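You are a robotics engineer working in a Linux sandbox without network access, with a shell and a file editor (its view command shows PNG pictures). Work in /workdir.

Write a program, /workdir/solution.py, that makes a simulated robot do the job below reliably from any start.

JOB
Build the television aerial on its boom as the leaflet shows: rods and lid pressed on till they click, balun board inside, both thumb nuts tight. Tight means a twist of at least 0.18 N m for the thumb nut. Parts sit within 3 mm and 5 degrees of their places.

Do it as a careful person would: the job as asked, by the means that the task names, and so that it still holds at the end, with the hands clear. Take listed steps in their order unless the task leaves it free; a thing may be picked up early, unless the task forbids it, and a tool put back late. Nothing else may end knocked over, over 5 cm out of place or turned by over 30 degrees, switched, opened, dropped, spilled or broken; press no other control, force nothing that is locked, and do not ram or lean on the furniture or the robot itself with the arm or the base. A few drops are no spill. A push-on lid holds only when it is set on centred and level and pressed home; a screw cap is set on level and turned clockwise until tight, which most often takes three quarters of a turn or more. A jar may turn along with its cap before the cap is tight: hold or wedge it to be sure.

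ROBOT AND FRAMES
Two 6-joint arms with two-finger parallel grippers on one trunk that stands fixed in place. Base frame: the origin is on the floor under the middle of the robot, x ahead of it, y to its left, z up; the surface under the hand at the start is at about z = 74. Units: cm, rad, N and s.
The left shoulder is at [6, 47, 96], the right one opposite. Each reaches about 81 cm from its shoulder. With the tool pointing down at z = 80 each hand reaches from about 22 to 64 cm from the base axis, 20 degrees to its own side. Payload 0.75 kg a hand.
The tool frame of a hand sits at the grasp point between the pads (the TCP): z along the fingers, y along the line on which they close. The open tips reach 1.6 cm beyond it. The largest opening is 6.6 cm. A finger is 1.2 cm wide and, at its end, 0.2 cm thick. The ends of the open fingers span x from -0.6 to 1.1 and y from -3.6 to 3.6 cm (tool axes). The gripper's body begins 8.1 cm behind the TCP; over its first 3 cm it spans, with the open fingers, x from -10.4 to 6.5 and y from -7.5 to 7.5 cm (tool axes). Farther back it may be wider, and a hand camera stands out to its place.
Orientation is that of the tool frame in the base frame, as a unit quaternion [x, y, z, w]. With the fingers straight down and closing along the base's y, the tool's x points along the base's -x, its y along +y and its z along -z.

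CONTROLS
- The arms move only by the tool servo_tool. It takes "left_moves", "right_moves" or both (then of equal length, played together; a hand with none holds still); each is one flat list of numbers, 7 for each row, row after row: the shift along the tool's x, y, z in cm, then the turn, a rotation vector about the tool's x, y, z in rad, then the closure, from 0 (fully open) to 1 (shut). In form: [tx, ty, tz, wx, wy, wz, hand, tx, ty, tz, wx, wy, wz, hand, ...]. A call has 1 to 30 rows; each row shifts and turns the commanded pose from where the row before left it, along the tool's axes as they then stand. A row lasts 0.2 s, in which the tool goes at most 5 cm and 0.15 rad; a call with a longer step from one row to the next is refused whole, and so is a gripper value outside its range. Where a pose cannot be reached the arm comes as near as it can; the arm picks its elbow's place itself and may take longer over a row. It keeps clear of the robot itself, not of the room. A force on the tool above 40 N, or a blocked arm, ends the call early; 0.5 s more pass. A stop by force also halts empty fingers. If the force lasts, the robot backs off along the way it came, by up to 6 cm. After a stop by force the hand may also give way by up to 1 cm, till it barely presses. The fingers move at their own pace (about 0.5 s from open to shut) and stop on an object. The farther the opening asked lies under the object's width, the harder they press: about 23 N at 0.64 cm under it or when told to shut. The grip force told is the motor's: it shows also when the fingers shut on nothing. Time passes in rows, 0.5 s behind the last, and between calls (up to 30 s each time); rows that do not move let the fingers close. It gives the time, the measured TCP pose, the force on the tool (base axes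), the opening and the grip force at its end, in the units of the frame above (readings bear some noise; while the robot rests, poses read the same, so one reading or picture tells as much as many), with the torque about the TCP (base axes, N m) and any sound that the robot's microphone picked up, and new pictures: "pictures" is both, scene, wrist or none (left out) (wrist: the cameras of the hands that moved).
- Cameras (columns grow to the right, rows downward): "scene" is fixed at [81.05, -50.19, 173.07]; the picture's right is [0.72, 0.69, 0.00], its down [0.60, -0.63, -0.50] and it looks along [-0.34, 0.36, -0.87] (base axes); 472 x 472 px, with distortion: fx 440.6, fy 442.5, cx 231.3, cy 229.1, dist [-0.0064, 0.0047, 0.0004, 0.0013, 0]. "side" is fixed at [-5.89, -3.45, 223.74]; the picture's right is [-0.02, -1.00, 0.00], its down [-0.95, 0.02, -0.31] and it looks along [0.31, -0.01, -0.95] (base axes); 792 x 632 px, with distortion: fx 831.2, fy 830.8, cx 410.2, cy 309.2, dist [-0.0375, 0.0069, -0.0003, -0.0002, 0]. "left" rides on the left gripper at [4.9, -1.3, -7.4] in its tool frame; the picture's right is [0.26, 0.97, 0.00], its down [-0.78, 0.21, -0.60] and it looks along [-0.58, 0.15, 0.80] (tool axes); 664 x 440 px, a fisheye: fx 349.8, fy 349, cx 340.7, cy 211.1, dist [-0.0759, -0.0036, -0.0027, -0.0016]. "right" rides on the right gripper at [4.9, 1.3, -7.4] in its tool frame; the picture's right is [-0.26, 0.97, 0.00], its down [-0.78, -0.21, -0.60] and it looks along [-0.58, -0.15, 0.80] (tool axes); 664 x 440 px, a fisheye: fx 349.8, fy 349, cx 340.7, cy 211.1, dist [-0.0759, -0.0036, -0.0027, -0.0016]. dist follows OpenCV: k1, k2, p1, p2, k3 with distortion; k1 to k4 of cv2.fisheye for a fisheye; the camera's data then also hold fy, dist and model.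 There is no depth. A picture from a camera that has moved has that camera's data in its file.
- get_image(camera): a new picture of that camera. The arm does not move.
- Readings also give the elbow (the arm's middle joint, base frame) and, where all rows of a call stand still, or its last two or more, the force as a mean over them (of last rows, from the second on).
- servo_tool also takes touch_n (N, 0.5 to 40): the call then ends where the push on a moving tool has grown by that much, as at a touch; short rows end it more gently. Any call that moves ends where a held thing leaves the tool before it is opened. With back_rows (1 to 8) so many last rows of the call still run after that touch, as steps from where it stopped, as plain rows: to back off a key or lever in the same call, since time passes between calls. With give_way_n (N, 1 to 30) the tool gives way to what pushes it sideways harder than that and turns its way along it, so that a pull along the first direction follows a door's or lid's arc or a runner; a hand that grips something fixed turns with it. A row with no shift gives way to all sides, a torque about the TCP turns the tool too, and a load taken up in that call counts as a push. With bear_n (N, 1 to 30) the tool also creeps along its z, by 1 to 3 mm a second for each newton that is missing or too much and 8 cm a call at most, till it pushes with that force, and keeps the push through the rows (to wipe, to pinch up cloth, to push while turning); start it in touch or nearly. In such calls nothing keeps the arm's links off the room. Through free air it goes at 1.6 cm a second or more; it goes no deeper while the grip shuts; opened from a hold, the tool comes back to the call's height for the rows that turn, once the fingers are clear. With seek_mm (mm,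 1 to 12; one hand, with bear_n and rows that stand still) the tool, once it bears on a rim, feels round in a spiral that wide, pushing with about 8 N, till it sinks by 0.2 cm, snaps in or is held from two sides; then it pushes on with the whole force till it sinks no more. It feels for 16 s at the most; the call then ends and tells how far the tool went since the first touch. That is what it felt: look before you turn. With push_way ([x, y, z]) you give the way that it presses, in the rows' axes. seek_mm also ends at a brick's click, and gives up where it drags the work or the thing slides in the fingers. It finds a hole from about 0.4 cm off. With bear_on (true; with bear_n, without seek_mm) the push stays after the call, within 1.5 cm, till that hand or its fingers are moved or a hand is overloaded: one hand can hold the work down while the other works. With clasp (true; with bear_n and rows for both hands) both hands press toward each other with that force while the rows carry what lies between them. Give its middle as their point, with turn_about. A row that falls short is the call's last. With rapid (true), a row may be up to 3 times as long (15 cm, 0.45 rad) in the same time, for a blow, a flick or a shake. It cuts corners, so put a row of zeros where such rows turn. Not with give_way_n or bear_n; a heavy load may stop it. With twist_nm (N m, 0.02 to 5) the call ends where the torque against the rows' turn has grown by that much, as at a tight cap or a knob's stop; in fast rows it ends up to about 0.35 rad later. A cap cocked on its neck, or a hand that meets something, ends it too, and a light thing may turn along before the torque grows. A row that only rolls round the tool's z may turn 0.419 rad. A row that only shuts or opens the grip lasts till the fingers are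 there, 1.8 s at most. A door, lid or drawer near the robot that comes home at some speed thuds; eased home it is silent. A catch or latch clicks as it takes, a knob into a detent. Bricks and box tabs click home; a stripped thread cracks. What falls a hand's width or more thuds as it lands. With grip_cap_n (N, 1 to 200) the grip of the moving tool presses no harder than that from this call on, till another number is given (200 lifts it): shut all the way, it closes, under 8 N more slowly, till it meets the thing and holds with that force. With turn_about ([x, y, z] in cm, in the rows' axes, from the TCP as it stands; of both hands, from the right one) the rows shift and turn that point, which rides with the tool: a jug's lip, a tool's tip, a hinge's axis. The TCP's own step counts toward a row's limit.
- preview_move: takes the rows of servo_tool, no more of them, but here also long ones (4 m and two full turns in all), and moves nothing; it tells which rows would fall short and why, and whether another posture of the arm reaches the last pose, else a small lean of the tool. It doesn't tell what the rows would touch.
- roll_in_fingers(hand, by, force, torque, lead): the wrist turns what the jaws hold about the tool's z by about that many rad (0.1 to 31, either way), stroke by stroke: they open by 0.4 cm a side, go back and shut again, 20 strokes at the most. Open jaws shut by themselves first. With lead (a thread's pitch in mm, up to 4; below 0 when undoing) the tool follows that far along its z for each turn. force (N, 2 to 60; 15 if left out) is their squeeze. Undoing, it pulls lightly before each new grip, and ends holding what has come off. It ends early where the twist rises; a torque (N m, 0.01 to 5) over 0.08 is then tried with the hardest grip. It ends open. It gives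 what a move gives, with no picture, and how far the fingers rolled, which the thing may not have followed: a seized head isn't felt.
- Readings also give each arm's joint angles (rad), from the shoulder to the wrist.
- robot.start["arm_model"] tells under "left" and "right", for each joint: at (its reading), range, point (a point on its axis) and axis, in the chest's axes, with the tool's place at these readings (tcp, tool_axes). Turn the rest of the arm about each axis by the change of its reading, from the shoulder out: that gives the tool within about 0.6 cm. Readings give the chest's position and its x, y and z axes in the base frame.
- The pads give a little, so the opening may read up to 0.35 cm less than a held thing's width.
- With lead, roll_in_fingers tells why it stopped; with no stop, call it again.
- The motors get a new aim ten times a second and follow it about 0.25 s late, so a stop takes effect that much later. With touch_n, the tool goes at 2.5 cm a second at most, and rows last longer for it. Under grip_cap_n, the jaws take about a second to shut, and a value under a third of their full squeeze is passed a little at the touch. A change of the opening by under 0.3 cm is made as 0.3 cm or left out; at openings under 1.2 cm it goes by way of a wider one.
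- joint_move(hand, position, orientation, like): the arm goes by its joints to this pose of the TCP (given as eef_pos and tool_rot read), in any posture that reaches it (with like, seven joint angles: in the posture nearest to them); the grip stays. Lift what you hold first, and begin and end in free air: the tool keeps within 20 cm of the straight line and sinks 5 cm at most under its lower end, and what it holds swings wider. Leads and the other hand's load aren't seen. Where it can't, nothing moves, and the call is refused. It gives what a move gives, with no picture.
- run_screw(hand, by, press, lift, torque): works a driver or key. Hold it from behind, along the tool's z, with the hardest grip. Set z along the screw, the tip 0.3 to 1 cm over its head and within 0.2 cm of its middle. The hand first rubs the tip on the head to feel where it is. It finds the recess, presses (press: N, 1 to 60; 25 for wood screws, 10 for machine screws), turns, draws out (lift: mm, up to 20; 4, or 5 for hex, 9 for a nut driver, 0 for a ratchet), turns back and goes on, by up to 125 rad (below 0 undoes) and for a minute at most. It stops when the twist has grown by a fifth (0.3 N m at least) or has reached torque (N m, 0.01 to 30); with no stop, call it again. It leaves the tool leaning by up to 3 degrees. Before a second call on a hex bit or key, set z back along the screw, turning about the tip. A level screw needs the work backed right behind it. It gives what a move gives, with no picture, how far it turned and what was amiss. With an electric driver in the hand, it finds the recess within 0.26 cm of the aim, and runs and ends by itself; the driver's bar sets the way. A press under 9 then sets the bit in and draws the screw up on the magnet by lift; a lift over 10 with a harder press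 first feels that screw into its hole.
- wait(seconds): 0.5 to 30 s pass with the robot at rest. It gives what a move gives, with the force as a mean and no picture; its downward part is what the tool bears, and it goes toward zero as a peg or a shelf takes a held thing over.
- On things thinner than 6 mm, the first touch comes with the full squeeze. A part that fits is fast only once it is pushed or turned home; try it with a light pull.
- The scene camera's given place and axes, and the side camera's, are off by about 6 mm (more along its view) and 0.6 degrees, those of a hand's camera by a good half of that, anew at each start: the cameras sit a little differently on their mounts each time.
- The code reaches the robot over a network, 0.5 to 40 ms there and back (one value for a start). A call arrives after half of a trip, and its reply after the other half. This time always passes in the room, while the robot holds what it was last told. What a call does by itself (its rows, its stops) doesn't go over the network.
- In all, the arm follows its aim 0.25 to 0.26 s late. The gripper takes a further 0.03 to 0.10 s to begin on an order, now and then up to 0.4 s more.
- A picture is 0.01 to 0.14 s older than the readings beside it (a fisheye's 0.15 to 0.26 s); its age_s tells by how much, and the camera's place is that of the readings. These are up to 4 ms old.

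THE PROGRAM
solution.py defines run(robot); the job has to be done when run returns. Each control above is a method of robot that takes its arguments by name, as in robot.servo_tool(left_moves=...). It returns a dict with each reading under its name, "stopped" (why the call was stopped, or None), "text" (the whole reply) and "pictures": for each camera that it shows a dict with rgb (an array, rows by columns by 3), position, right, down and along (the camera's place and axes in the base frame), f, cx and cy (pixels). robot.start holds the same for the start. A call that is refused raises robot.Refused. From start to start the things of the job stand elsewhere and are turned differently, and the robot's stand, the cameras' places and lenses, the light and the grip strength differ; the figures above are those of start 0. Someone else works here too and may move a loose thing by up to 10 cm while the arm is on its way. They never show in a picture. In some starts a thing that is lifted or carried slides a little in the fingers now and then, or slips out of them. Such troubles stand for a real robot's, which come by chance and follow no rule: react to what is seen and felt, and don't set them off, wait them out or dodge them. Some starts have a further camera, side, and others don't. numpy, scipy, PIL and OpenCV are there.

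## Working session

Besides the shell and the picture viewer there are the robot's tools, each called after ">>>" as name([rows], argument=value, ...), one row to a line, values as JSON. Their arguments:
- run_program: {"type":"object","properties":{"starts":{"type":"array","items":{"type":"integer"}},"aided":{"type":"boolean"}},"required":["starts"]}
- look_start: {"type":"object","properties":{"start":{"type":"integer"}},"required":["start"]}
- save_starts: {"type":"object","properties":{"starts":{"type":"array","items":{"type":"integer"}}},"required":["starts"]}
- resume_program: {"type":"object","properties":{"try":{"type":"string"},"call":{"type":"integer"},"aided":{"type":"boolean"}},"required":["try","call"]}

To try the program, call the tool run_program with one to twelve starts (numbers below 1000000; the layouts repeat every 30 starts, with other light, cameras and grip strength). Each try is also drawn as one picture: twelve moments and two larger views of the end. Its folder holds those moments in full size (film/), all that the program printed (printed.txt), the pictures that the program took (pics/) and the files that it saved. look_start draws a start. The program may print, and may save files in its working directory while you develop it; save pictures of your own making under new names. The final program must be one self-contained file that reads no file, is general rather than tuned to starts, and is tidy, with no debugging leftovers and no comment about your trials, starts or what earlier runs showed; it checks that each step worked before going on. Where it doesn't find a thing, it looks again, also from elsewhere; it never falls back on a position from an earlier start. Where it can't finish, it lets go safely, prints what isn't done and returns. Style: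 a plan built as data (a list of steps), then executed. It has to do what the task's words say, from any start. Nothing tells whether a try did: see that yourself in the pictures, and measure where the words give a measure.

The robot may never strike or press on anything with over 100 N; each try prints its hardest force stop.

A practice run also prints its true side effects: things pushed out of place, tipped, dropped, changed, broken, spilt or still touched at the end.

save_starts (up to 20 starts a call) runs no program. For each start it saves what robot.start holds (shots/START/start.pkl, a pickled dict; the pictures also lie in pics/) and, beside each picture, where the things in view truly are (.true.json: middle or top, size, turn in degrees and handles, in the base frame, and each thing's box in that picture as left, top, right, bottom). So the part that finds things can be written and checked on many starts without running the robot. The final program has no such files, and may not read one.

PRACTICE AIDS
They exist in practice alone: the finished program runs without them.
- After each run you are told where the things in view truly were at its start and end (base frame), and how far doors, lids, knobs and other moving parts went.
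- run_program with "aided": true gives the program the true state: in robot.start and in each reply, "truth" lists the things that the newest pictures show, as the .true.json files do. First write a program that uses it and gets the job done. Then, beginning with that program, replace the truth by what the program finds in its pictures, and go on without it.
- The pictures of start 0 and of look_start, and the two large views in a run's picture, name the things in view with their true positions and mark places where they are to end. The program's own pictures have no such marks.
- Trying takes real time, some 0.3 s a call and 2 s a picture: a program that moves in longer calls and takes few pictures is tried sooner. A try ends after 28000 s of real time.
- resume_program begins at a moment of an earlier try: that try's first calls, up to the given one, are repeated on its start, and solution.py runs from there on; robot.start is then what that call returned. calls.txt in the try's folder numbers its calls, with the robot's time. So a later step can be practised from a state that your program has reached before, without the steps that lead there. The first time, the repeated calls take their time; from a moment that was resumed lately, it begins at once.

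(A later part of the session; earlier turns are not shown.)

```bash
cd /workdir && cat dev/base1.py dev/pre.py dev/models0.py dev/col0.py
```

```text
import numpy as np, cv2, time, pickle
from scipy.spatial.transform import Rotation as Rot
np.set_printoptions(suppress=True,linewidth=200)
def unit(v):
    v=np.asarray(v,float); return v/np.linalg.norm(v)
def rv(w): return Rot.from_rotvec(w).as_matrix()
def logr(R): return Rot.from_matrix(R).as_rotvec()
def Ry(a): return rv([0,a,0])
def Rz(a): return rv([0,0,a])
def Rx(a): return rv([a,0,0])
d=np.radians
DOWN=np.diag([-1.,1,-1])
CAM={'left':np.array([4.85,-1.3,-7.44]),'right':np.array([4.85,1.3,-7.44])}
CAMR={'left':np.array([[0.257,0.966,0],[-0.776,0.206,-0.596],[-0.577,0.154,0.802]]).T,'right':np.array([[-0.257,0.966,0],[-0.776,-0.206,-0.596],[-0.577,-0.154,0.802]]).T}
SH={'left':np.array([6,47,96.]),'right':np.array([6,-47,96.])}
SG={'left':-1,'right':1}
LO=np.array([-3.05,-1.81,0.04,-3.05,-1.83,-3.05]);HI=np.array([3.05,1.22,3.1,3.05,2.19,3.05])
L1=np.hypot(6,30);A1=np.arctan2(6,30);L2=30.;L3=19.97
def fk(h,q):
    s=SG[h]; A=Rz(s*q[0]); e=SH[h]+A@Ry(q[1])@[6,0,30]; F=A@Ry(q[1]+q[2]); w=e+F[:,2]*L2
    R=F@Rz(s*q[3])@Ry(q[4])@Rz(s*q[5]); return w+L3*R[:,2],R
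def ik(h,p,R):
    s=SG[h]; w=p-L3*R[:,2]-SH[h]; az=np.arctan2(w[1],w[0]); r=np.hypot(w[0],w[1]); D=np.linalg.norm(w)
    c=(L1*L1+D*D-L2*L2)/(2*L1*D)
    if abs(c)>1: return None
    up=np.arctan2(r,w[2])-np.arccos(c); fo=np.arctan2(r-L1*np.sin(up),w[2]-L1*np.cos(up))
    M=(Rz(az)@Ry(fo)).T@R
    q=np.array([s*az,up-A1,fo-up+A1,s*np.arctan2(M[1,2],M[0,2]),np.arccos(M[2,2]),s*np.arctan2(M[2,1],-M[2,0])])
    return q if (q>LO).all() and (q<HI).all() else None
def pose(r,h): return np.array(r[h+'_eef_pos']),Rot.from_quat(r[h+'_tool_rot']).as_matrix()
def joints(r,h): return np.delete(r[h+'_joint angles'],2)
def view(h,target,dist,az,tilt,roll=0):
    R=Rz(d(az))@Ry(-d(tilt))@Rx(d(roll))@DOWN
    c=np.array(target,float)-dist*R@unit(CAMR[h][:,2]); return c-R@CAM[h],R
class Bot:
    verbose=False
    def __init__(s,robot):
        s.robot=robot; s.r=robot.start; s.log=[]
        s.cmd={h:pose(s.r,h) for h in('left','right')}; s.grip={'left':0,'right':0}; s.rec('start')
    def rec(s,tag,h=None):
        s.log.append(dict(tag=tag,hand=h,cmd=dict(s.cmd),r={k:v for k,v in s.r.items()}))
    def save(s): pickle.dump(s.log,open('log.pkl','wb'))
    def path(s,h,poses,hold=2,tag='',**kw):
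        p0,R0=s.cmd[h]; rows=[]
        for p,R in poses:
            rows.append(list(R0.T@(p-p0))+list(logr(R0.T@R))+[s.grip[h]]); p0,R0=p,R
        rows+=[[0]*6+[s.grip[h]]]*hold
        pic=kw.pop('pictures',None)
        for i in range(0,len(rows),30):
            if i+30>=len(rows) and pic: kw['pictures']=pic
            s.r=s.robot.servo_tool(**{h+'_moves':[float(x) for r in rows[i:i+30] for x in r]},**kw)
            if s.r['stopped']: break
        s.cmd[h]=(p0,R0); pm,Rm=pose(s.r,h)
        if s.verbose: print(len(s.log),tag,h,'t',s.r['t'],'cmd',p0.round(2),'err',(pm-p0).round(2),np.degrees(logr(Rm@R0.T)).round(1),'F',s.r[h+'_ft_force'],'w',s.r[h+'_width'],s.r['stopped'],[k+':'+str(v) for k,v in s.r.items() if 'reach' in k or 'sound' in k or 'hear' in k])
        s.rec(tag,h)
        if s.r['stopped']: s.cmd[h]=(pm,Rm)
        return s.r
    def go(s,h,p,R,grip=None,step=4.0,turn=0.14,**kw):
        p0,R0=s.cmd[h]; p=np.array(p,float)
        if grip is not None: s.grip[h]=grip
        w=logr(R0.T@R); n=max(1,int(np.ceil(max(np.linalg.norm(p-p0)/step,np.linalg.norm(w)/turn))))
        return s.path(h,[(p0+(p-p0)*i/n,R0@rv(w*i/n)) for i in range(1,n+1)],**kw)
    def jgo(s,h,p,R,grip=None,z=95,**kw):
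        """up to height z, across by joints, down"""
        if grip is not None: s.grip[h]=grip
        p=np.array(p,float); p0,R0=s.cmd[h]; up=lambda p:np.array([p[0],p[1],max(p[2],z)])
        qs=[ik(h,p0,R0),ik(h,up(p0),R0),ik(h,up(p),R),ik(h,p,R)]
        if qs[3] is None: print('NO IK',h,p,kw); return
        qs=[q for q in qs if q is not None]; poses=[]
        for a,b in zip(qs,qs[1:]):
            n=1
            while True:
                P=[fk(h,a+(b-a)*i/n) for i in range(n+1)]
                if all(np.linalg.norm(x[0]-y[0])<4.5 and np.linalg.norm(logr(x[1].T@y[1]))<0.14 for x,y in zip(P,P[1:])): break
                n+=1
            poses+=P[1:]
        return s.path(h,poses,**kw)
import sys; sys.path.append("/workdir")
for f in('src/a_geom.py','src/b_shape.py','dev/models0.py','dev/vis0.py','dev/col0.py','src/d_view.py','src/e_fit.py'): exec(open('/workdir/'+f).read())
from mont import mont
def grid(im,s,x0=0,y0=0,step=50):
    for x in range(-(-x0//step)*step,x0+int(im.shape[1]/s),step):
        cv2.line(im,(int((x-x0+.5)*s),0),(int((x-x0+.5)*s),8),(0,255,255),1); cv2.putText(im,str(x),(int((x-x0)*s)-10,20),0,0.4,(0,255,255),1)
    for y in range(-(-y0//step)*step,y0+int(im.shape[0]/s),step):
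        cv2.line(im,(0,int((y-y0+.5)*s)),(8,int((y-y0+.5)*s)),(0,255,255),1); cv2.putText(im,str(y),(10,int((y-y0)*s)+4),0,0.4,(0,255,255),1)
    return im
class _V(View):
    pix=View.pixels
def getview(e,h=None,fingers=True):
    h=h or e['hand']; v=_V(e['r']['pictures'][h]); v.tool=tool(e['r'],h); v.mount=inv(v.tool)@v.read; v.w=e['r'][h+'_width']; v.h=h; v.q=np.delete(e['r'][h+'_joint angles'],2)
    if fingers:
        class S: pieces=finger_pieces(v.w,1)+finger_pieces(v.w,-1)
        v.cover(S,inv(v.mount),10)
    return v
COLOURS=['blue','table','orange','red','yellow','green','metal','black','grey','hole']
DIM=dict(bw=1.5,top=8.6,stud=1.9,tubeh=1.5,p_x0=-17.5,p_x1=17.5,p_t=1.0,post=11.0,postx=0,post_w=1.5,post_l=2.0,h0=-25.8,pitch=4.5,hr=0.26,s1=16.0,s2=25.5,sr=0.25,cap=0.3,
 cw=2.6,ch=1.7,leg=0.48,rz=2.3,rr=0.3,legx=1.7,
 hd=1.28,hh=1.9,nc=0.8,
 kx=1.9,ky=2.7,pt=0.16,
 dx=5.0,dy=5.8,dz0=1.0,dz1=2.1,rx=4.4,ry=5.2,ix=3.8,iy=4.6,fz=1.4,tw=2.5,tz=1.4,dh=4.3,lr=0.3,ls=1.4,lz=1.6,rail=0.4,
 qx=1.8,qy=2.5,qz=5.0,qt=0.4,qh=4.0,qtx=5.2,qc=1.5,qcw=0.4,q1=1.0,q2=3.0,q3=7.0,q4=9.9,qr=0.3,qty=2.3,qc0=1.5)
class D: pass
def build(dim,names=None):
    d=D(); d.__dict__.update(dim); M={}
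    def boom():
        P=[box((-27.6+d.cap,27.6-d.cap),d.bw,(d.top-d.tubeh,d.top),'metal',0.6),box((d.p_x0,d.p_x1),8,(0,d.p_t),'grey',0.8)]
        P+=[box(sorted((s*27.6,s*(27.6-d.cap))),d.bw,(d.top-d.tubeh,d.top),'black',0.4) for s in(-1,1)]
        P+=[box((d.postx+s*d.post-d.post_l/2,d.postx+s*d.post+d.post_l/2),d.post_w,(d.p_t,d.top-d.tubeh),'black',0.6) for s in(-1,1)]
        P+=[bore((d.h0+i*d.pitch,0,d.top),d.hr) for i in range(8)]
        P+=[cylinder((x,0,d.top),(x,0,10.5),d.sr,'metal',0.25) for x in(d.s1,d.s2)]
        return P
    def rod(L,c):
        z=3.1-d.ch
        P=[box(1.8,d.cw,(z,3.1),c),cylinder((0,-L/2,d.rz),(0,L/2,d.rz),d.rr,'metal')]
        for s in(-1,1): P.append(solid([(x,s*y,zz) for x in(-d.legx/2,d.legx/2) for y,zz in((d.cw/2,0),(d.cw/2,z),(d.cw/2-d.leg,z),(d.cw/2-d.leg,0.2),(d.cw/2-d.leg+0.2,0))],c))
        return P
    def nut(): return [cylinder((0,0,3.4-d.hh),(0,0,3.4),d.hd,'red',0.3,24),cylinder((0,0,0),(0,0,3.4-d.hh),d.nc,'red',0.3,20),bore((0,0,0),0.28,-Z)]
    def balun(): return [box(3.5,4.3,(0,d.pt),'green'),box(d.kx,d.ky,(d.pt,2.2),'metal')]
    def lid(): return [box(5.0,5.8,(0,2.6),'yellow')]
    def dipole():
        P=[box(d.dx,d.dy,(d.dz0,d.fz),'grey')]
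        for s in(-1,1):
            S=lambda a,b:sorted((s*a,s*b))
            P+=[box(S(d.ix/2,d.dx/2),d.dy,(d.fz,d.dz1),'grey'),box(d.ix,S(d.iy/2,d.dy/2),(d.fz,d.dz1),'grey'),box(S(d.ix/2,d.rx/2),d.ry,(d.dz1,2.8),'grey'),box(d.ix,S(d.iy/2,d.ry/2),(d.dz1,2.8),'grey')]
            P+=[box((-d.dx/2,8.2-d.dx/2),S(d.tw/2-d.rail,d.tw/2),(0,d.dz0),'grey')]
            P+=[cylinder((u*d.ls,s*3.0,d.lz),(u*d.ls,s*(11.3-d.lr-d.ls),d.lz),d.lr,'metal') for u in(-1,1)]
            arc=[(d.ls*np.cos(t),s*(11.3-d.lr-d.ls+d.ls*np.sin(t)),d.lz) for t in np.linspace(0,np.pi,6)]
            P+=[cylinder(a,b,d.lr,'metal',0.5,12) for a,b in zip(arc,arc[1:])]
        P+=[box((d.dx/2,8.2-d.dx/2),d.tw,(d.dz0,d.tz),'grey'),bore((d.dh,0,d.tz),0.3)]
        return P
    def refl():
        P=[box(d.qx,d.qy,(d.qz,10.9),'black',0.3),box((d.qx/2,6.7-d.qc),d.qty,(d.qz,d.qz+d.qt),'black',0.3),bore((d.qh,0,d.qz+d.qt),0.3)]
        for s in(-1,1):
            P+=[box((-d.qc,d.qc0),sorted((s*d.qy/2,s*(d.qy/2-d.qcw))),(0,d.qz),'black',0.3)]
            P+=[cylinder((0,s*d.qy/2,z),(0,s*12,z),d.qr,'metal',0.6) for z in(d.q1,d.q2,d.q3,d.q4)]
        return P
    F=dict(boom=boom,short=lambda:rod(12.5,'orange'),long=lambda:rod(14.8,'black'),nut=nut,balun=balun,lid=lid,dipole=dipole,reflector=refl,board=lambda:[box(90,34,(-0.8,0),'blue',1.5)])
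    return {k:Shape(f()) for k,f in F.items() if names is None or k in names}
def colour_maps(rgb):
    hsv=cv2.cvtColor(cv2.GaussianBlur(rgb,(0,0),0.7).astype(np.float32)/255,cv2.COLOR_RGB2HSV)
    h,s,v=hsv[...,0],hsv[...,1],hsv[...,2]
    def hue(c,a,b): return ramp(np.abs((h-c+180)%360-180),b,a)
    blue=hue(213,15,30)*ramp(s,0.15,0.28)
    m=dict(blue=blue,table=hue(38,12,22)*ramp(s,0.08,0.18)*ramp(s,0.6,0.5),orange=hue(20,9,14)*ramp(s,0.3,0.5),red=hue(0,7,12)*ramp(s,0.35,0.55),yellow=np.maximum(hue(50,12,20)*ramp(s,0.15,0.3),ramp(v,0.92,0.97)),green=hue(145,25,45)*ramp(s,0.1,0.25),
      metal=np.maximum(ramp(s,0.32,0.2),0.3),black=ramp(v,0.45,0.25)*np.maximum(ramp(s,0.45,0.25),ramp(v,0.15,0.08)),grey=ramp(s,0.32,0.2),hole=ramp(v,0.8,0.5))
    return np.array([m[c] for c in COLOURS])
def finger_pieces(w,s):
    y=w/2
    blade=[(x,s*(y+t),1.6) for x in(-0.35,0.85) for t in(0,0.2)]+[(x,s*(y+t),-5.0) for x in(-2.3,2.2) for t in(0.65,2.6)]
    base=[(x,s*(y+t),z) for x,z in((-2.5,-5),(1.8,-4.2),(2.6,-4.9),(2.8,-5.6),(2.3,-6.3),(2.0,-8),(-2.5,-8)) for t in(0.6,3.0)]
    return [solid(blade,'black'),solid(base,'black',1)]
```

```bash
cd /workdir && cat dev/vis0.py dev/world0.py dev/kin0.py dev/tour.py dev/exp1.py mont.py crops.py; head -c 6000 survey.txt
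```

```text
import pickle,json,sys,time
np.set_printoptions(suppress=True,linewidth=200,precision=3)
class Cam:
    def __init__(s,pic):
        s.rgb=pic['rgb']; s.pic=pic
        s.T=frame(pic['position'],pic['down'],pic['along'])
        s.f=np.array([pic['f'],pic['fy']]); s.c=np.array([pic['cx'],pic['cy']]); s.k=np.array(pic['dist']); s.fish=pic['model']=='fisheye'
    def pix(s,p):
        r=np.hypot(p[:,0],p[:,1])+1e-9
        if s.fish:
            t=np.arctan2(r,p[:,2]); t=np.minimum(t,1.45); t2=t*t; k=s.k
            return p[:,:2]*(t*(1+t2*(k[0]+t2*(k[1]+t2*(k[2]+t2*k[3]))))/r)[:,None]*s.f+s.c
        return cv2.projectPoints(p,np.zeros(3),np.zeros(3),np.array([[s.f[0],0,s.c[0]],[0,s.f[1],s.c[1]],[0,0,1]]),s.k)[0][:,0]
KIND={'aerial boom':'boom','short director rod':'short','long director rod':'long','thumb nut':'nut','balun board':'balun','dipole lid':'lid','dipole':'dipole','reflector grid':'reflector','blue job board':'board'}
def draw(cam,T,things,im=None,s=2,col=(0,255,0)):
    if im is None: im=cv2.resize((255*(cam.rgb[:,:,::-1]/255.)**0.75).astype(np.uint8),None,fx=s,fy=s,interpolation=cv2.INTER_CUBIC)
    for sh,P in things:
        eye=carry(inv(P),T[:3,3]); i,_=sh.outline(eye); w=carry(P,sh.edge[i])
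        for s2,P2 in things:
            if P2 is not P and len(w): w=w[~s2.hides(carry(inv(P2),T[:3,3]),carry(inv(P2),w),-0.05)]
        if len(w)==0: continue
        for u in (cam.pix(carry(inv(T),w))+0.5)*s-0.5:
            if np.abs(u).max()<5000: cv2.circle(im,(int(round(u[0]*8)),int(round(u[1]*8))),6,col,-1,cv2.LINE_AA,3)
    return im
def ray(s,u):
    u=np.asarray(u,float).reshape(-1,1,2); K=np.array([[s.f[0],0,s.c[0]],[0,s.f[1],s.c[1]],[0,0,1]])
    v=(cv2.fisheye.undistortPoints(u,K,s.k) if s.fish else cv2.undistortPoints(u,K,s.k))[:,0]
    return unit(np.c_[v,np.ones(len(v))])
Cam.ray=ray
def tool(r,h): return pose(r[h+'_eef_pos'],Rotation.from_quat(r[h+'_tool_rot']).as_matrix())
def world0(M):
    B=pose((46,-2.5,74.8),rot(-90*DEG*Z))
    W=[('boom',B),('board',B)]
    def at(k,c,R): W.append((k,pose(np.array(c)-R@M[k].centre,R)))
    rz=lambda a:rot(a*DEG*Z); side=rot(90*DEG*Y)
    at('dipole',(55,36.2,76.2),rz(119)); at('reflector',(49,-37.3,80.25),rz(-90)); at('long',(59.7,-18.5,76.35),np.eye(3)); at('balun',(37,32.7,75.9),rz(122)); at('lid',(34.2,23.5,76.1),rz(21))
    for k,x,y,a in[('short',34,10,65),('short',31.9,-9.2,-96),('short',33.6,-24.9,88),('short',33.7,-45.4,-176),('long',60.9,16,-5),('long',57.7,-2.8,143),('long',56.7,-47.1,77)]: at(k,(x,y,75.7),rz(a)@side)
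    at('nut',(32.1,-5.1,76.1),rz(-141+180)@side); at('nut',(33.8,-13.5,76.1),rz(64+180)@side)
    return W
def coarse(v,M,W,T0,rng,n=1500):
    """colour score over random camera poses"""
    P=[];C=[];wt=[]
    for k,T in W:
        sh=M[k]
        if k=='board': continue
        p=carry(T,sh.face); nn=sh.normal@T[:3,:3].T; ok=((T0[:3,3]-p)*nn).sum(1)>0; ok&=nn[:,2]>0.3
        i=np.flatnonzero(ok); i=rng.choice(i,min(len(i),150 if k=='boom' else 40),replace=False); P.append(p[i]); C.append(sh.face_colour[i]); wt.append(np.ones(len(i)))
    B=W[1][1]; t=np.linspace(-1,1,40)
    for o,c in((-0.7,0),(0.7,1)):
        p=np.vstack([np.c_[t*45,0*t+s*(17+o),0*t] for s in(-1,1)]+[np.c_[0*t[::2]+s*(45+o),t[::2]*17,0*t[::2]] for s in(-1,1)]); P.append(carry(B,p)); C.append(np.full(len(p),c)); wt.append(np.ones(len(p)))
    P,C=np.vstack(P),np.concatenate(C)
    S=v.suits.copy(); S[6]=S[8]; S[6:9]*=1-S[0]; S[1:]-=0.5*S[0]
    S=np.array([cv2.GaussianBlur(s,(0,0),2) for s in S])
    best=np.zeros(6); 
    def score(d):
        T=T0@inv(v.mount)@exp6(d)@v.mount; uv=v.pixels(carry(inv(T),P)); r,c=v.index(uv); u=v.clear[r,c]>0
        return (S[C,r,c][u].sum())/(u.sum()+20)-0.003*((d/spread(0.7,4))**2).sum(),T
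    bs,bT=score(best)
    for sc in(1,0.5,0.25,0.12):
        c=best.copy()
        for _ in range(n//4):
            d=c+rng.normal(size=6)*spread(0.5,4)*sc; s,T=score(d)
            if s>bs: bs,bT,best=s,T,d
    return bT
SH={'left':np.array([6,47,96.]),'right':np.array([6,-47,96.])}; SG={'left':-1,'right':1}
def chain(h,q):
    s=SG[h]; A=rot(s*q[0]*Z); U=A@rot(q[1]*Y); e=SH[h]+U@[6,0,30]; F=U@rot(q[2]*Y); w=e+F[:,2]*30
    G=F@rot(s*q[3]*Z); H=G@rot(q[4]*Y); R=H@rot(s*q[5]*Z); p=w+19.97*R[:,2]
    ax=np.array([s*Z,A[:,1],A[:,1],s*F[:,2],G[:,1],s*R[:,2]]); pt=np.array([SH[h],SH[h],e,w,w,w])
    return pose(p,R),ax,pt
def jac(h,q):
    T,ax,pt=chain(h,q); return np.vstack([np.cross(ax,T[:3,3]-pt).T,ax.T])
def grav(h,q):
    T,ax,pt=chain(h,q); ms=[(0.8,0.3*pt[1]+0.7*pt[2],1),(0.75,0.45*pt[2]+0.55*pt[3],2),(0.75,pt[3]+9*T[:3,2],5)]
    return np.array([sum(m*9.81*np.cross(c-pt[j],-Z)@ax[j]/100 for m,c,k in ms if j<=k) for j in range(6)])
V=[]
def add(h,tag,target,dist,L,z=92):
    for az,tilt in L: V.append((h,tag,z)+view(h,target,dist,az,tilt))
add('left','short',[34,10,75.8],13.2,[(-25,0),(-115,0),(65,0),(20,-15),(-70,15)],z=83)
add('left','lid',[34.2,23.5,76.5],14,[(0,0),(-90,0),(60,-20)],z=84)
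add('left','balun',[37,32.7,76],13.5,[(0,0),(-90,0),(90,0),(30,-25),(-150,0),(-58,20)],z=84)
add('left','dipole',[55,36.2,76.5],14,[(0,0),(-90,0),(90,0),(30,-25),(-60,10),(-150,0)],z=84)
add('left','dipoleF',[55,36.2,76.5],21,[(30,-15)],z=84)
add('left','long',[60.9,16,75.8],14,[(-30,15),(-90,10)],z=92)
add('left','boomL',[46,20,83.5],13.5,[(0,0),(-90,0),(0,-25)],z=92)
add('left','boomL2',[46,8,83.5],14,[(-20,5),(-90,15)],z=92)
add('left','boomF',[46,8,80],26,[(-20,0),(-90,10)],z=92)
V.append(('left','park',95,np.array([30,45,100.]),DOWN))
add('right','nut',[33.8,-13.5,76],13.5,[(0,0),(70,0),(-110,0),(150,0),(64,-25)],z=84)
add('right','short2',[33.6,-24.9,75.8],13.5,[(0,0),(90,0),(-90,0)],z=84)
add('right','boomR',[46,-22,83.5],14.5,[(0,0),(90,0),(0,-25),(-60,0)],z=94)
add('right','boomR2',[46,-10,83.5],14.5,[(20,5),(90,15)],z=94)
add('right','refl',[49,-37.3,81],19.5,[(0,0),(90,0),(60,15),(-90,0),(130,0),(30,-20)],z=94)
add('right','upright',[59.7,-18.5,76.5],15,[(60,15),(10,15)],z=96)
add('right','boomF',[46,-15,80],26,[(20,0),(90,10)],z=96)
def run(robot):
    b=Bot(robot); last=None
    for h,tag,z,p,R in V:
        b.jgo(h,p,R,z=z if tag==last else 95,pictures='wrist',tag=tag,hold=3); last=tag
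    for g in (0.2,0.4,0.6,0.8,0.9,1.0):
        b.go('right',*b.cmd['right'],grip=g,hold=4,pictures='wrist',tag='grip')
    b.save()
def run(robot):
    b=Bot(robot); h='left'; P=np.array([40,20,92.])
    b.jgo(h,P,DOWN,tag='a')
    for k in range(4): b.go(h,P,DOWN,tag='creep',hold=5)
    for ax in np.eye(3):
        for s in list(range(1,8))+list(range(6,-8,-1)):
            b.go(h,P+ax*0.2*s,DOWN,tag='step',hold=0)
    rng=np.random.default_rng(0)
    for t in range(6):
        p=P+rng.normal(size=3)*[4,4,1]; R=rv(rng.normal(size=3)*0.25)@DOWN
        b.go(h,p,R,tag='t0',hold=1); b.log[-1]['target']=(p,R)
        for k in range(5):
            pm,Rm=pose(b.r,h); pc,Rc=b.cmd[h]
            b.go(h,pc+p-pm,R@Rm.T@Rc,tag='t%d'%(k+1),hold=1); b.log[-1]['target']=(p,R)
    b.jgo(h,[40,39,78.5],DOWN,grip=1,tag='pre',pictures='wrist')
    for z in (77.5,77,76.5,76,75,74,73,72,71,73,75,77,78.5):
        b.go(h,[40,39,z],DOWN,tag='press',hold=3,pictures='wrist' if z in(77.5,74,71) else None)
    b.r=robot.servo_tool(left_moves=[0,0,1,0,0,0,1]*4,touch_n=3); b.rec('touch',h); print(b.r['text'])
    b.r=robot.servo_tool(left_moves=[0,0,0,0,0,0,1]*3); b.rec('after',h)
    b.r=robot.servo_tool(left_moves=[0,0,0,0,0,0,1]*25,bear_n=20,pictures='wrist'); b.rec('bear',h); print(b.r['text'])
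    b.r=robot.servo_tool(left_moves=[0,0,0,0,0,0,1]*3); b.rec('after',h)
    b.r=robot.servo_tool(left_moves=[0,0,-1,0,0,0,1]*2); b.rec('after',h)
    b.r=robot.servo_tool(left_moves=[0,0,-1,0,0,0,1]*2); b.rec('after',h)
    b.save()
import sys,cv2,numpy as np
def mont(files,out,cols=2,scale=1.0,crop=None):
    ims=[]
    for f in files:
        im=cv2.imread(f) if isinstance(f,str) else f
        if crop: im=im[crop[1]:crop[3],crop[0]:crop[2]]
        if scale!=1: im=cv2.resize(im,None,fx=scale,fy=scale,interpolation=cv2.INTER_CUBIC if scale>1 else cv2.INTER_AREA)
        im=im.copy()
        if isinstance(f,str): cv2.putText(im,f.split('/')[-1][:-4],(3,14),0,0.5,(0,255,0),1)
        ims.append(im)
    h=max(i.shape[0] for i in ims); w=max(i.shape[1] for i in ims)
    rows=-(-len(ims)//cols); M=np.zeros((rows*h,cols*w,3),np.uint8)
    for k,i in enumerate(ims): M[k//cols*h:k//cols*h+i.shape[0],k%cols*w:k%cols*w+i.shape[1]]=i
    cv2.imwrite(out,M)
if __name__=='__main__':
    import argparse
    a=argparse.ArgumentParser(); a.add_argument('f',nargs='+'); a.add_argument('-c',type=int,default=2); a.add_argument('-s',type=float,default=1); a.add_argument('-o',default='/workdir/pics/m.png'); a.add_argument('--crop',type=int,nargs=4)
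    a=a.parse_args(); mont(a.f,a.o,a.c,a.s,a.crop)
import sys,pickle,cv2,numpy as np
from mont import mont
def crops(run,idx,cx=340,cy=195,w=110,h=100,s=2.2,cols=3,gamma=0.8,out='/workdir/pics/m.png'):
    L=pickle.load(open(f'/workdir/runs/{run}/log.pkl','rb')); ims=[]
    for i in idx:
        e=L[i]; im=e['r']['pictures'][e['hand']]['rgb'][:,:,::-1]
        im=(255*(im/255.)**gamma).astype(np.uint8)
        c=cv2.resize(im[max(cy-h,0):cy+h,cx-w:cx+w],None,fx=s,fy=s,interpolation=cv2.INTER_CUBIC); cv2.putText(c,str(i),(3,14),0,0.5,(0,255,0),1); ims.append(c)
    mont(ims,out,cols)
--- 0 [('scene', (472, 472), [81.05, -50.19, 173.07]), ('side', (632, 792), [-5.89, -3.45, 223.74])] [27.93, 7.74, 105.56] [29.34, -19.74, 110.88] [-0.02, -0.01, 95.98]
   aerial boo [46.0, -2.5, 80.0] [55.2, 8.0, 10.5] -90.0 0 [74.8, 85.3] 
   balun boar [37.0, 32.7, 75.9] [3.5, 4.3, 2.2] 122.0 0 [74.8, 77.0] 
   blue job b [46.0, -2.5, 74.4] [90.0, 34.0, 0.8] -90.0 0 [74.0, 74.8] 
   dipole     [55.0, 36.2, 76.2] [8.2, 22.6, 2.8] 119.0 0 [74.8, 77.6] 
   dipole lid [34.2, 23.5, 76.1] [5.0, 5.8, 2.6] 21.0 0 [74.8, 77.4] 
   long direc [56.7, -47.1, 75.7] [1.8, 14.8, 3.1] 77.0 90 [74.8, 76.6] 
   long direc [57.7, -2.8, 75.7] [1.8, 14.8, 3.1] 143.0 90 [74.8, 76.6] 
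   long direc [59.7, -18.5, 76.3] [1.8, 14.8, 3.1] 0.0 0 [74.8, 77.9] 
   long direc [60.9, 16.0, 75.7] [1.8, 14.8, 3.1] -5.0 90 [74.8, 76.6] 
   reflector  [49.0, -37.3, 80.2] [6.7, 24.0, 10.9] -90.0 0 [74.8, 85.7] 
   short dire [31.9, -9.2, 75.7] [1.8, 12.5, 3.1] -96.0 90 [74.8, 76.6] 
   short dire [33.6, -24.9, 75.7] [1.8, 12.5, 3.1] 88.0 90 [74.8, 76.6] 
   short dire [33.7, -45.4, 75.7] [1.8, 12.5, 3.1] -176.0 90 [74.8, 76.6] 
   short dire [34.0, 10.0, 75.7] [1.8, 12.5, 3.1] 65.0 90 [74.8, 76.6] 
   thumb nut  [32.1, -5.1, 76.1] [2.6, 2.6, 3.4] -141.0 90 [74.8, 77.4] 
   thumb nut  [33.8, -13.5, 76.1] [2.6, 2.6, 3.4] 64.0 90 [74.8, 77.4] 
--- 1 [('scene', (472, 472), [-31.87, 120.71, 191.26]), ('side', (632, 792), [6.88, 10.05, 184.54])] [32.86, 12.94, 98.92] [32.47, -13.91, 98.95] [-0.01, -0.0, 96.0]
   aerial boo [46.0, 2.5, 80.0] [55.2, 8.0, 10.5] -90.0 0 [74.8, 85.3] 
   balun boar [35.0, 33.8, 75.9] [3.5, 4.3, 2.2] -96.0 0 [74.8, 77.0] 
   blue job b [46.0, 2.5, 74.4] [90.0, 34.0, 0.8] -90.0 0 [74.0, 74.8] 
   dipole     [50.5, 36.9, 76.2] [8.2, 22.6, 2.8] -90.0 0 [74.8, 77.6] 
   dipole lid [29.3, 27.2, 76.1] [5.0, 5.8, 2.6] 90.0 0 [74.8, 77.4] 
   long direc [50.5, -41.8, 75.7] [1.8, 14.8, 3.1] 82.0 90 [74.8, 76.6] 
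   long direc [54.2, -4.6, 75.7] [1.8, 14.8, 3.1] -176.0 90 [74.8, 76.6] 
   long direc [59.7, 4.5, 76.3] [1.8, 14.8, 3.1] 0.0 0 [74.8, 77.9] 
   long direc [61.0, 21.5, 75.7] [1.8, 14.8, 3.1] -7.0 90 [74.8, 76.6] 
   reflector  [49.0, -32.3, 80.2] [6.7, 24.0, 10.9] -90.0 0 [74.8, 85.7] 
   short dire [27.5, 3.7, 75.3] [1.8, 12.5, 3.1] -180.0 75 [73.8, 76.9] 
   short dire [30.8, 17.3, 75.7] [1.8, 12.5, 3.1] 46.0 90 [74.8, 76.6] 
   short dire [34.8, -41.9, 75.7] [1.8, 12.5, 3.1] -90.0 90 [74.8, 76.6] 
   short dire [38.1, -5.3, 75.7] [1.8, 12.5, 3.1] 177.0 90 [74.8, 76.6] 
   thumb nut  [29.8, -29.1, 76.1] [2.6, 2.6, 3.4] 97.0 90 [74.8, 77.4] 
   thumb nut  [39.0, -21.8, 76.1] [2.6, 2.6, 3.4] -71.0 90 [74.8, 77.4] 
--- 2 [('scene', (472, 472), [14.36, 88.49, 195.34]), ('side', (632, 792), [16.56, 8.39, 190.91])] [33.32, 11.82, 98.88] [42.55, -26.64, 101.5] [-0.01, 0.01, 96.0]
   aerial boo [46.0, 2.5, 80.0] [55.2, 8.0, 10.5] -90.0 0 [74.8, 85.3] 
   balun boar [30.9, 48.2, 75.8] [3.5, 4.3, 2.2] -38.0 15 [74.0, 77.5] 
   blue job b [46.0, 2.5, 74.4] [90.0, 34.0, 0.8] -90.0 0 [74.0, 74.8] 
   dipole     [50.5, 36.9, 76.2] [8.2, 22.6, 2.8] -90.0 0 [74.8, 77.6] 
   dipole lid [43.8, 48.2, 76.0] [5.0, 5.8, 2.6] -161.0 12 [74.0, 78.0] 
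   long direc [54.0, -38.0, 76.3] [1.8, 14.8, 3.1] 90.0 0 [74.8, 77.9] 
   long direc [56.5, 18.8, 75.7] [1.8, 14.8, 3.1] -9.0 90 [74.8, 76.6] 
   long direc [61.4, -17.9, 75.7] [1.8, 14.8, 3.1] -4.0 90 [74.8, 76.6] 
   long direc [62.2, 21.1, 75.7] [1.8, 14.8, 3.1] -178.0 90 [74.8, 76.6] 
   reflector  [49.0, -32.3, 80.2] [6.7, 24.0, 10.9] -90.0 0 [74.8, 85.7] 
   short dire [31.0, -13.2, 75.7] [1.8, 12.5, 3.1] -62.0 90 [74.8, 76.6] 
   short dire [32.8, 12.9, 75.7] [1.8, 12.5, 3.1] -82.0 90 [74.8, 76.6] 
   short dire [34.4, 3.6, 75.7] [1.8, 12.5, 3.1] 54.0 90 [74.8, 76.6] 
   short dire [50.0, -42.3, 75.7] [1.8, 12.5, 3.1] 18.0 90 [74.8, 76.6] 
   thumb nut  [27.1, -35.3, 75.4] [2.6, 2.6, 3.4] -144.0 70 [73.3, 77.5] 
   thumb nut  [29.2, -24.6, 76.1] [2.6, 2.6, 3.4] 75.0 90 [74.5, 77.6] 
--- 3 [('scene', (472, 472), [90.93, -52.48, 172.68]), ('side', (632, 792), [19.46, -23.99, 193.26])] [35.21, 0.98, 98.64] [35.23, -34.34, 109.65] [-0.01, -0.01, 96.02]
   aerial boo [46.0, -12.5, 80.0] [55.2, 8.0, 10.5] -90.0 0 [74.8, 85.3] 
   balun boar [29.3, 31.9, 75.9] [3.5, 4.3, 2.2] -140.0 0 [74.8, 77.0] 
   blue job b [46.0, -12.5, 74.4] [90.0, 34.0, 0.8] -90.0 0 [74.0, 74.8] 
   dipole     [50.2, 26.4, 76.2] [8.2, 22.6, 2.8] 76.0 0 [74.8, 77.6] 
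   dipole lid [29.9, 21.3, 76.1] [5.0, 5.8, 2.6] -65.0 0 [74.8, 77.4] 
   long direc [54.0, -53.0, 76.3] [1.8, 14.8, 3.1] 90.0 0 [74.8, 77.9] 
   long direc [54.8, -3.7, 75.7] [1.8, 14.8, 3.1] 1.0 90 [74.8, 76.6] 
   long direc [55.9, -32.1, 75.7] [1.8, 14.8, 3.1] -16.0 90 [74.8, 76.6] 
   long direc [59.7, -10.5, 76.3] [1.8, 14.8, 3.1] 0.0 0 [74.8, 77.9] 
   reflector  [49.0, -47.3, 80.2] [6.7, 24.0, 10.9] -90.0 0 [74.8, 85.7] 
   short dire [31.3, -26.5, 75.7] [1.8, 12.5, 3.1] -141.0 90 [74.8, 76.6] 
   short dire [32.7, -58.8, 75.4] [1.8, 12.5, 3.1] -90.0 78 [73.2, 77.6] 
   short dire [33.4, 4.8, 75.7] [1.8, 12.5, 3.1] 22.0 90 [74.8, 76.6] 
   short dire [38.1, -9.0, 75.7] [1.8, 12.5, 3.1] -174.0 90 [74.8, 76.6] 
   thumb nut  [29.6, -43.5, 76.1] [2.6, 2.6, 3.4] 39.0 90 [74.8, 77.4] 
   thumb nut  [39.3, -26.6, 76.1] [2.6, 2.6, 3.4] 174.0 90 [74.8, 77.4] 
--- 4 [('scene', (472, 472), [89.38, 39.65, 167.85]), ('side', (632, 792), [7.51, -44.89, 223.13])] [35.14, 1.89, 98.66] [33.55, -38.73, 103.54] [-0.01, -0.01, 96.01]
   aerial boo [46.0, -7.5, 80.0] [55.2, 8.0, 10.5] -90.0 0 [74.8, 85.3] 
   balun boar [46.6, 38.3, 75.7] [3.5, 4.3, 2.2] 117.0 15 [74.0, 77.5] 
   blue job b [46.0, -7.5, 74.4] [90.0, 34.0, 0.8] -90.0 0 [74.0, 74.8] 
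   dipole     [50.5, 26.9, 76.2] [8.2, 22.6, 2.8] -90.0 0 [74.8, 77.6] 
   dipole lid [29.5, 25.7, 76.1] [5.0, 5.8, 2.6] -123.0 0 [74.8, 77.4] 
   long direc [57.1, -28.7, 75.7] [1.8, 14.8, 3.1] -15.0 90 [74.8, 76.6] 
   long direc [58.3, -1.6, 75.7] [1.8, 14.8, 3.1] -139.0 90 [74.8, 76.6] 
   long direc
```

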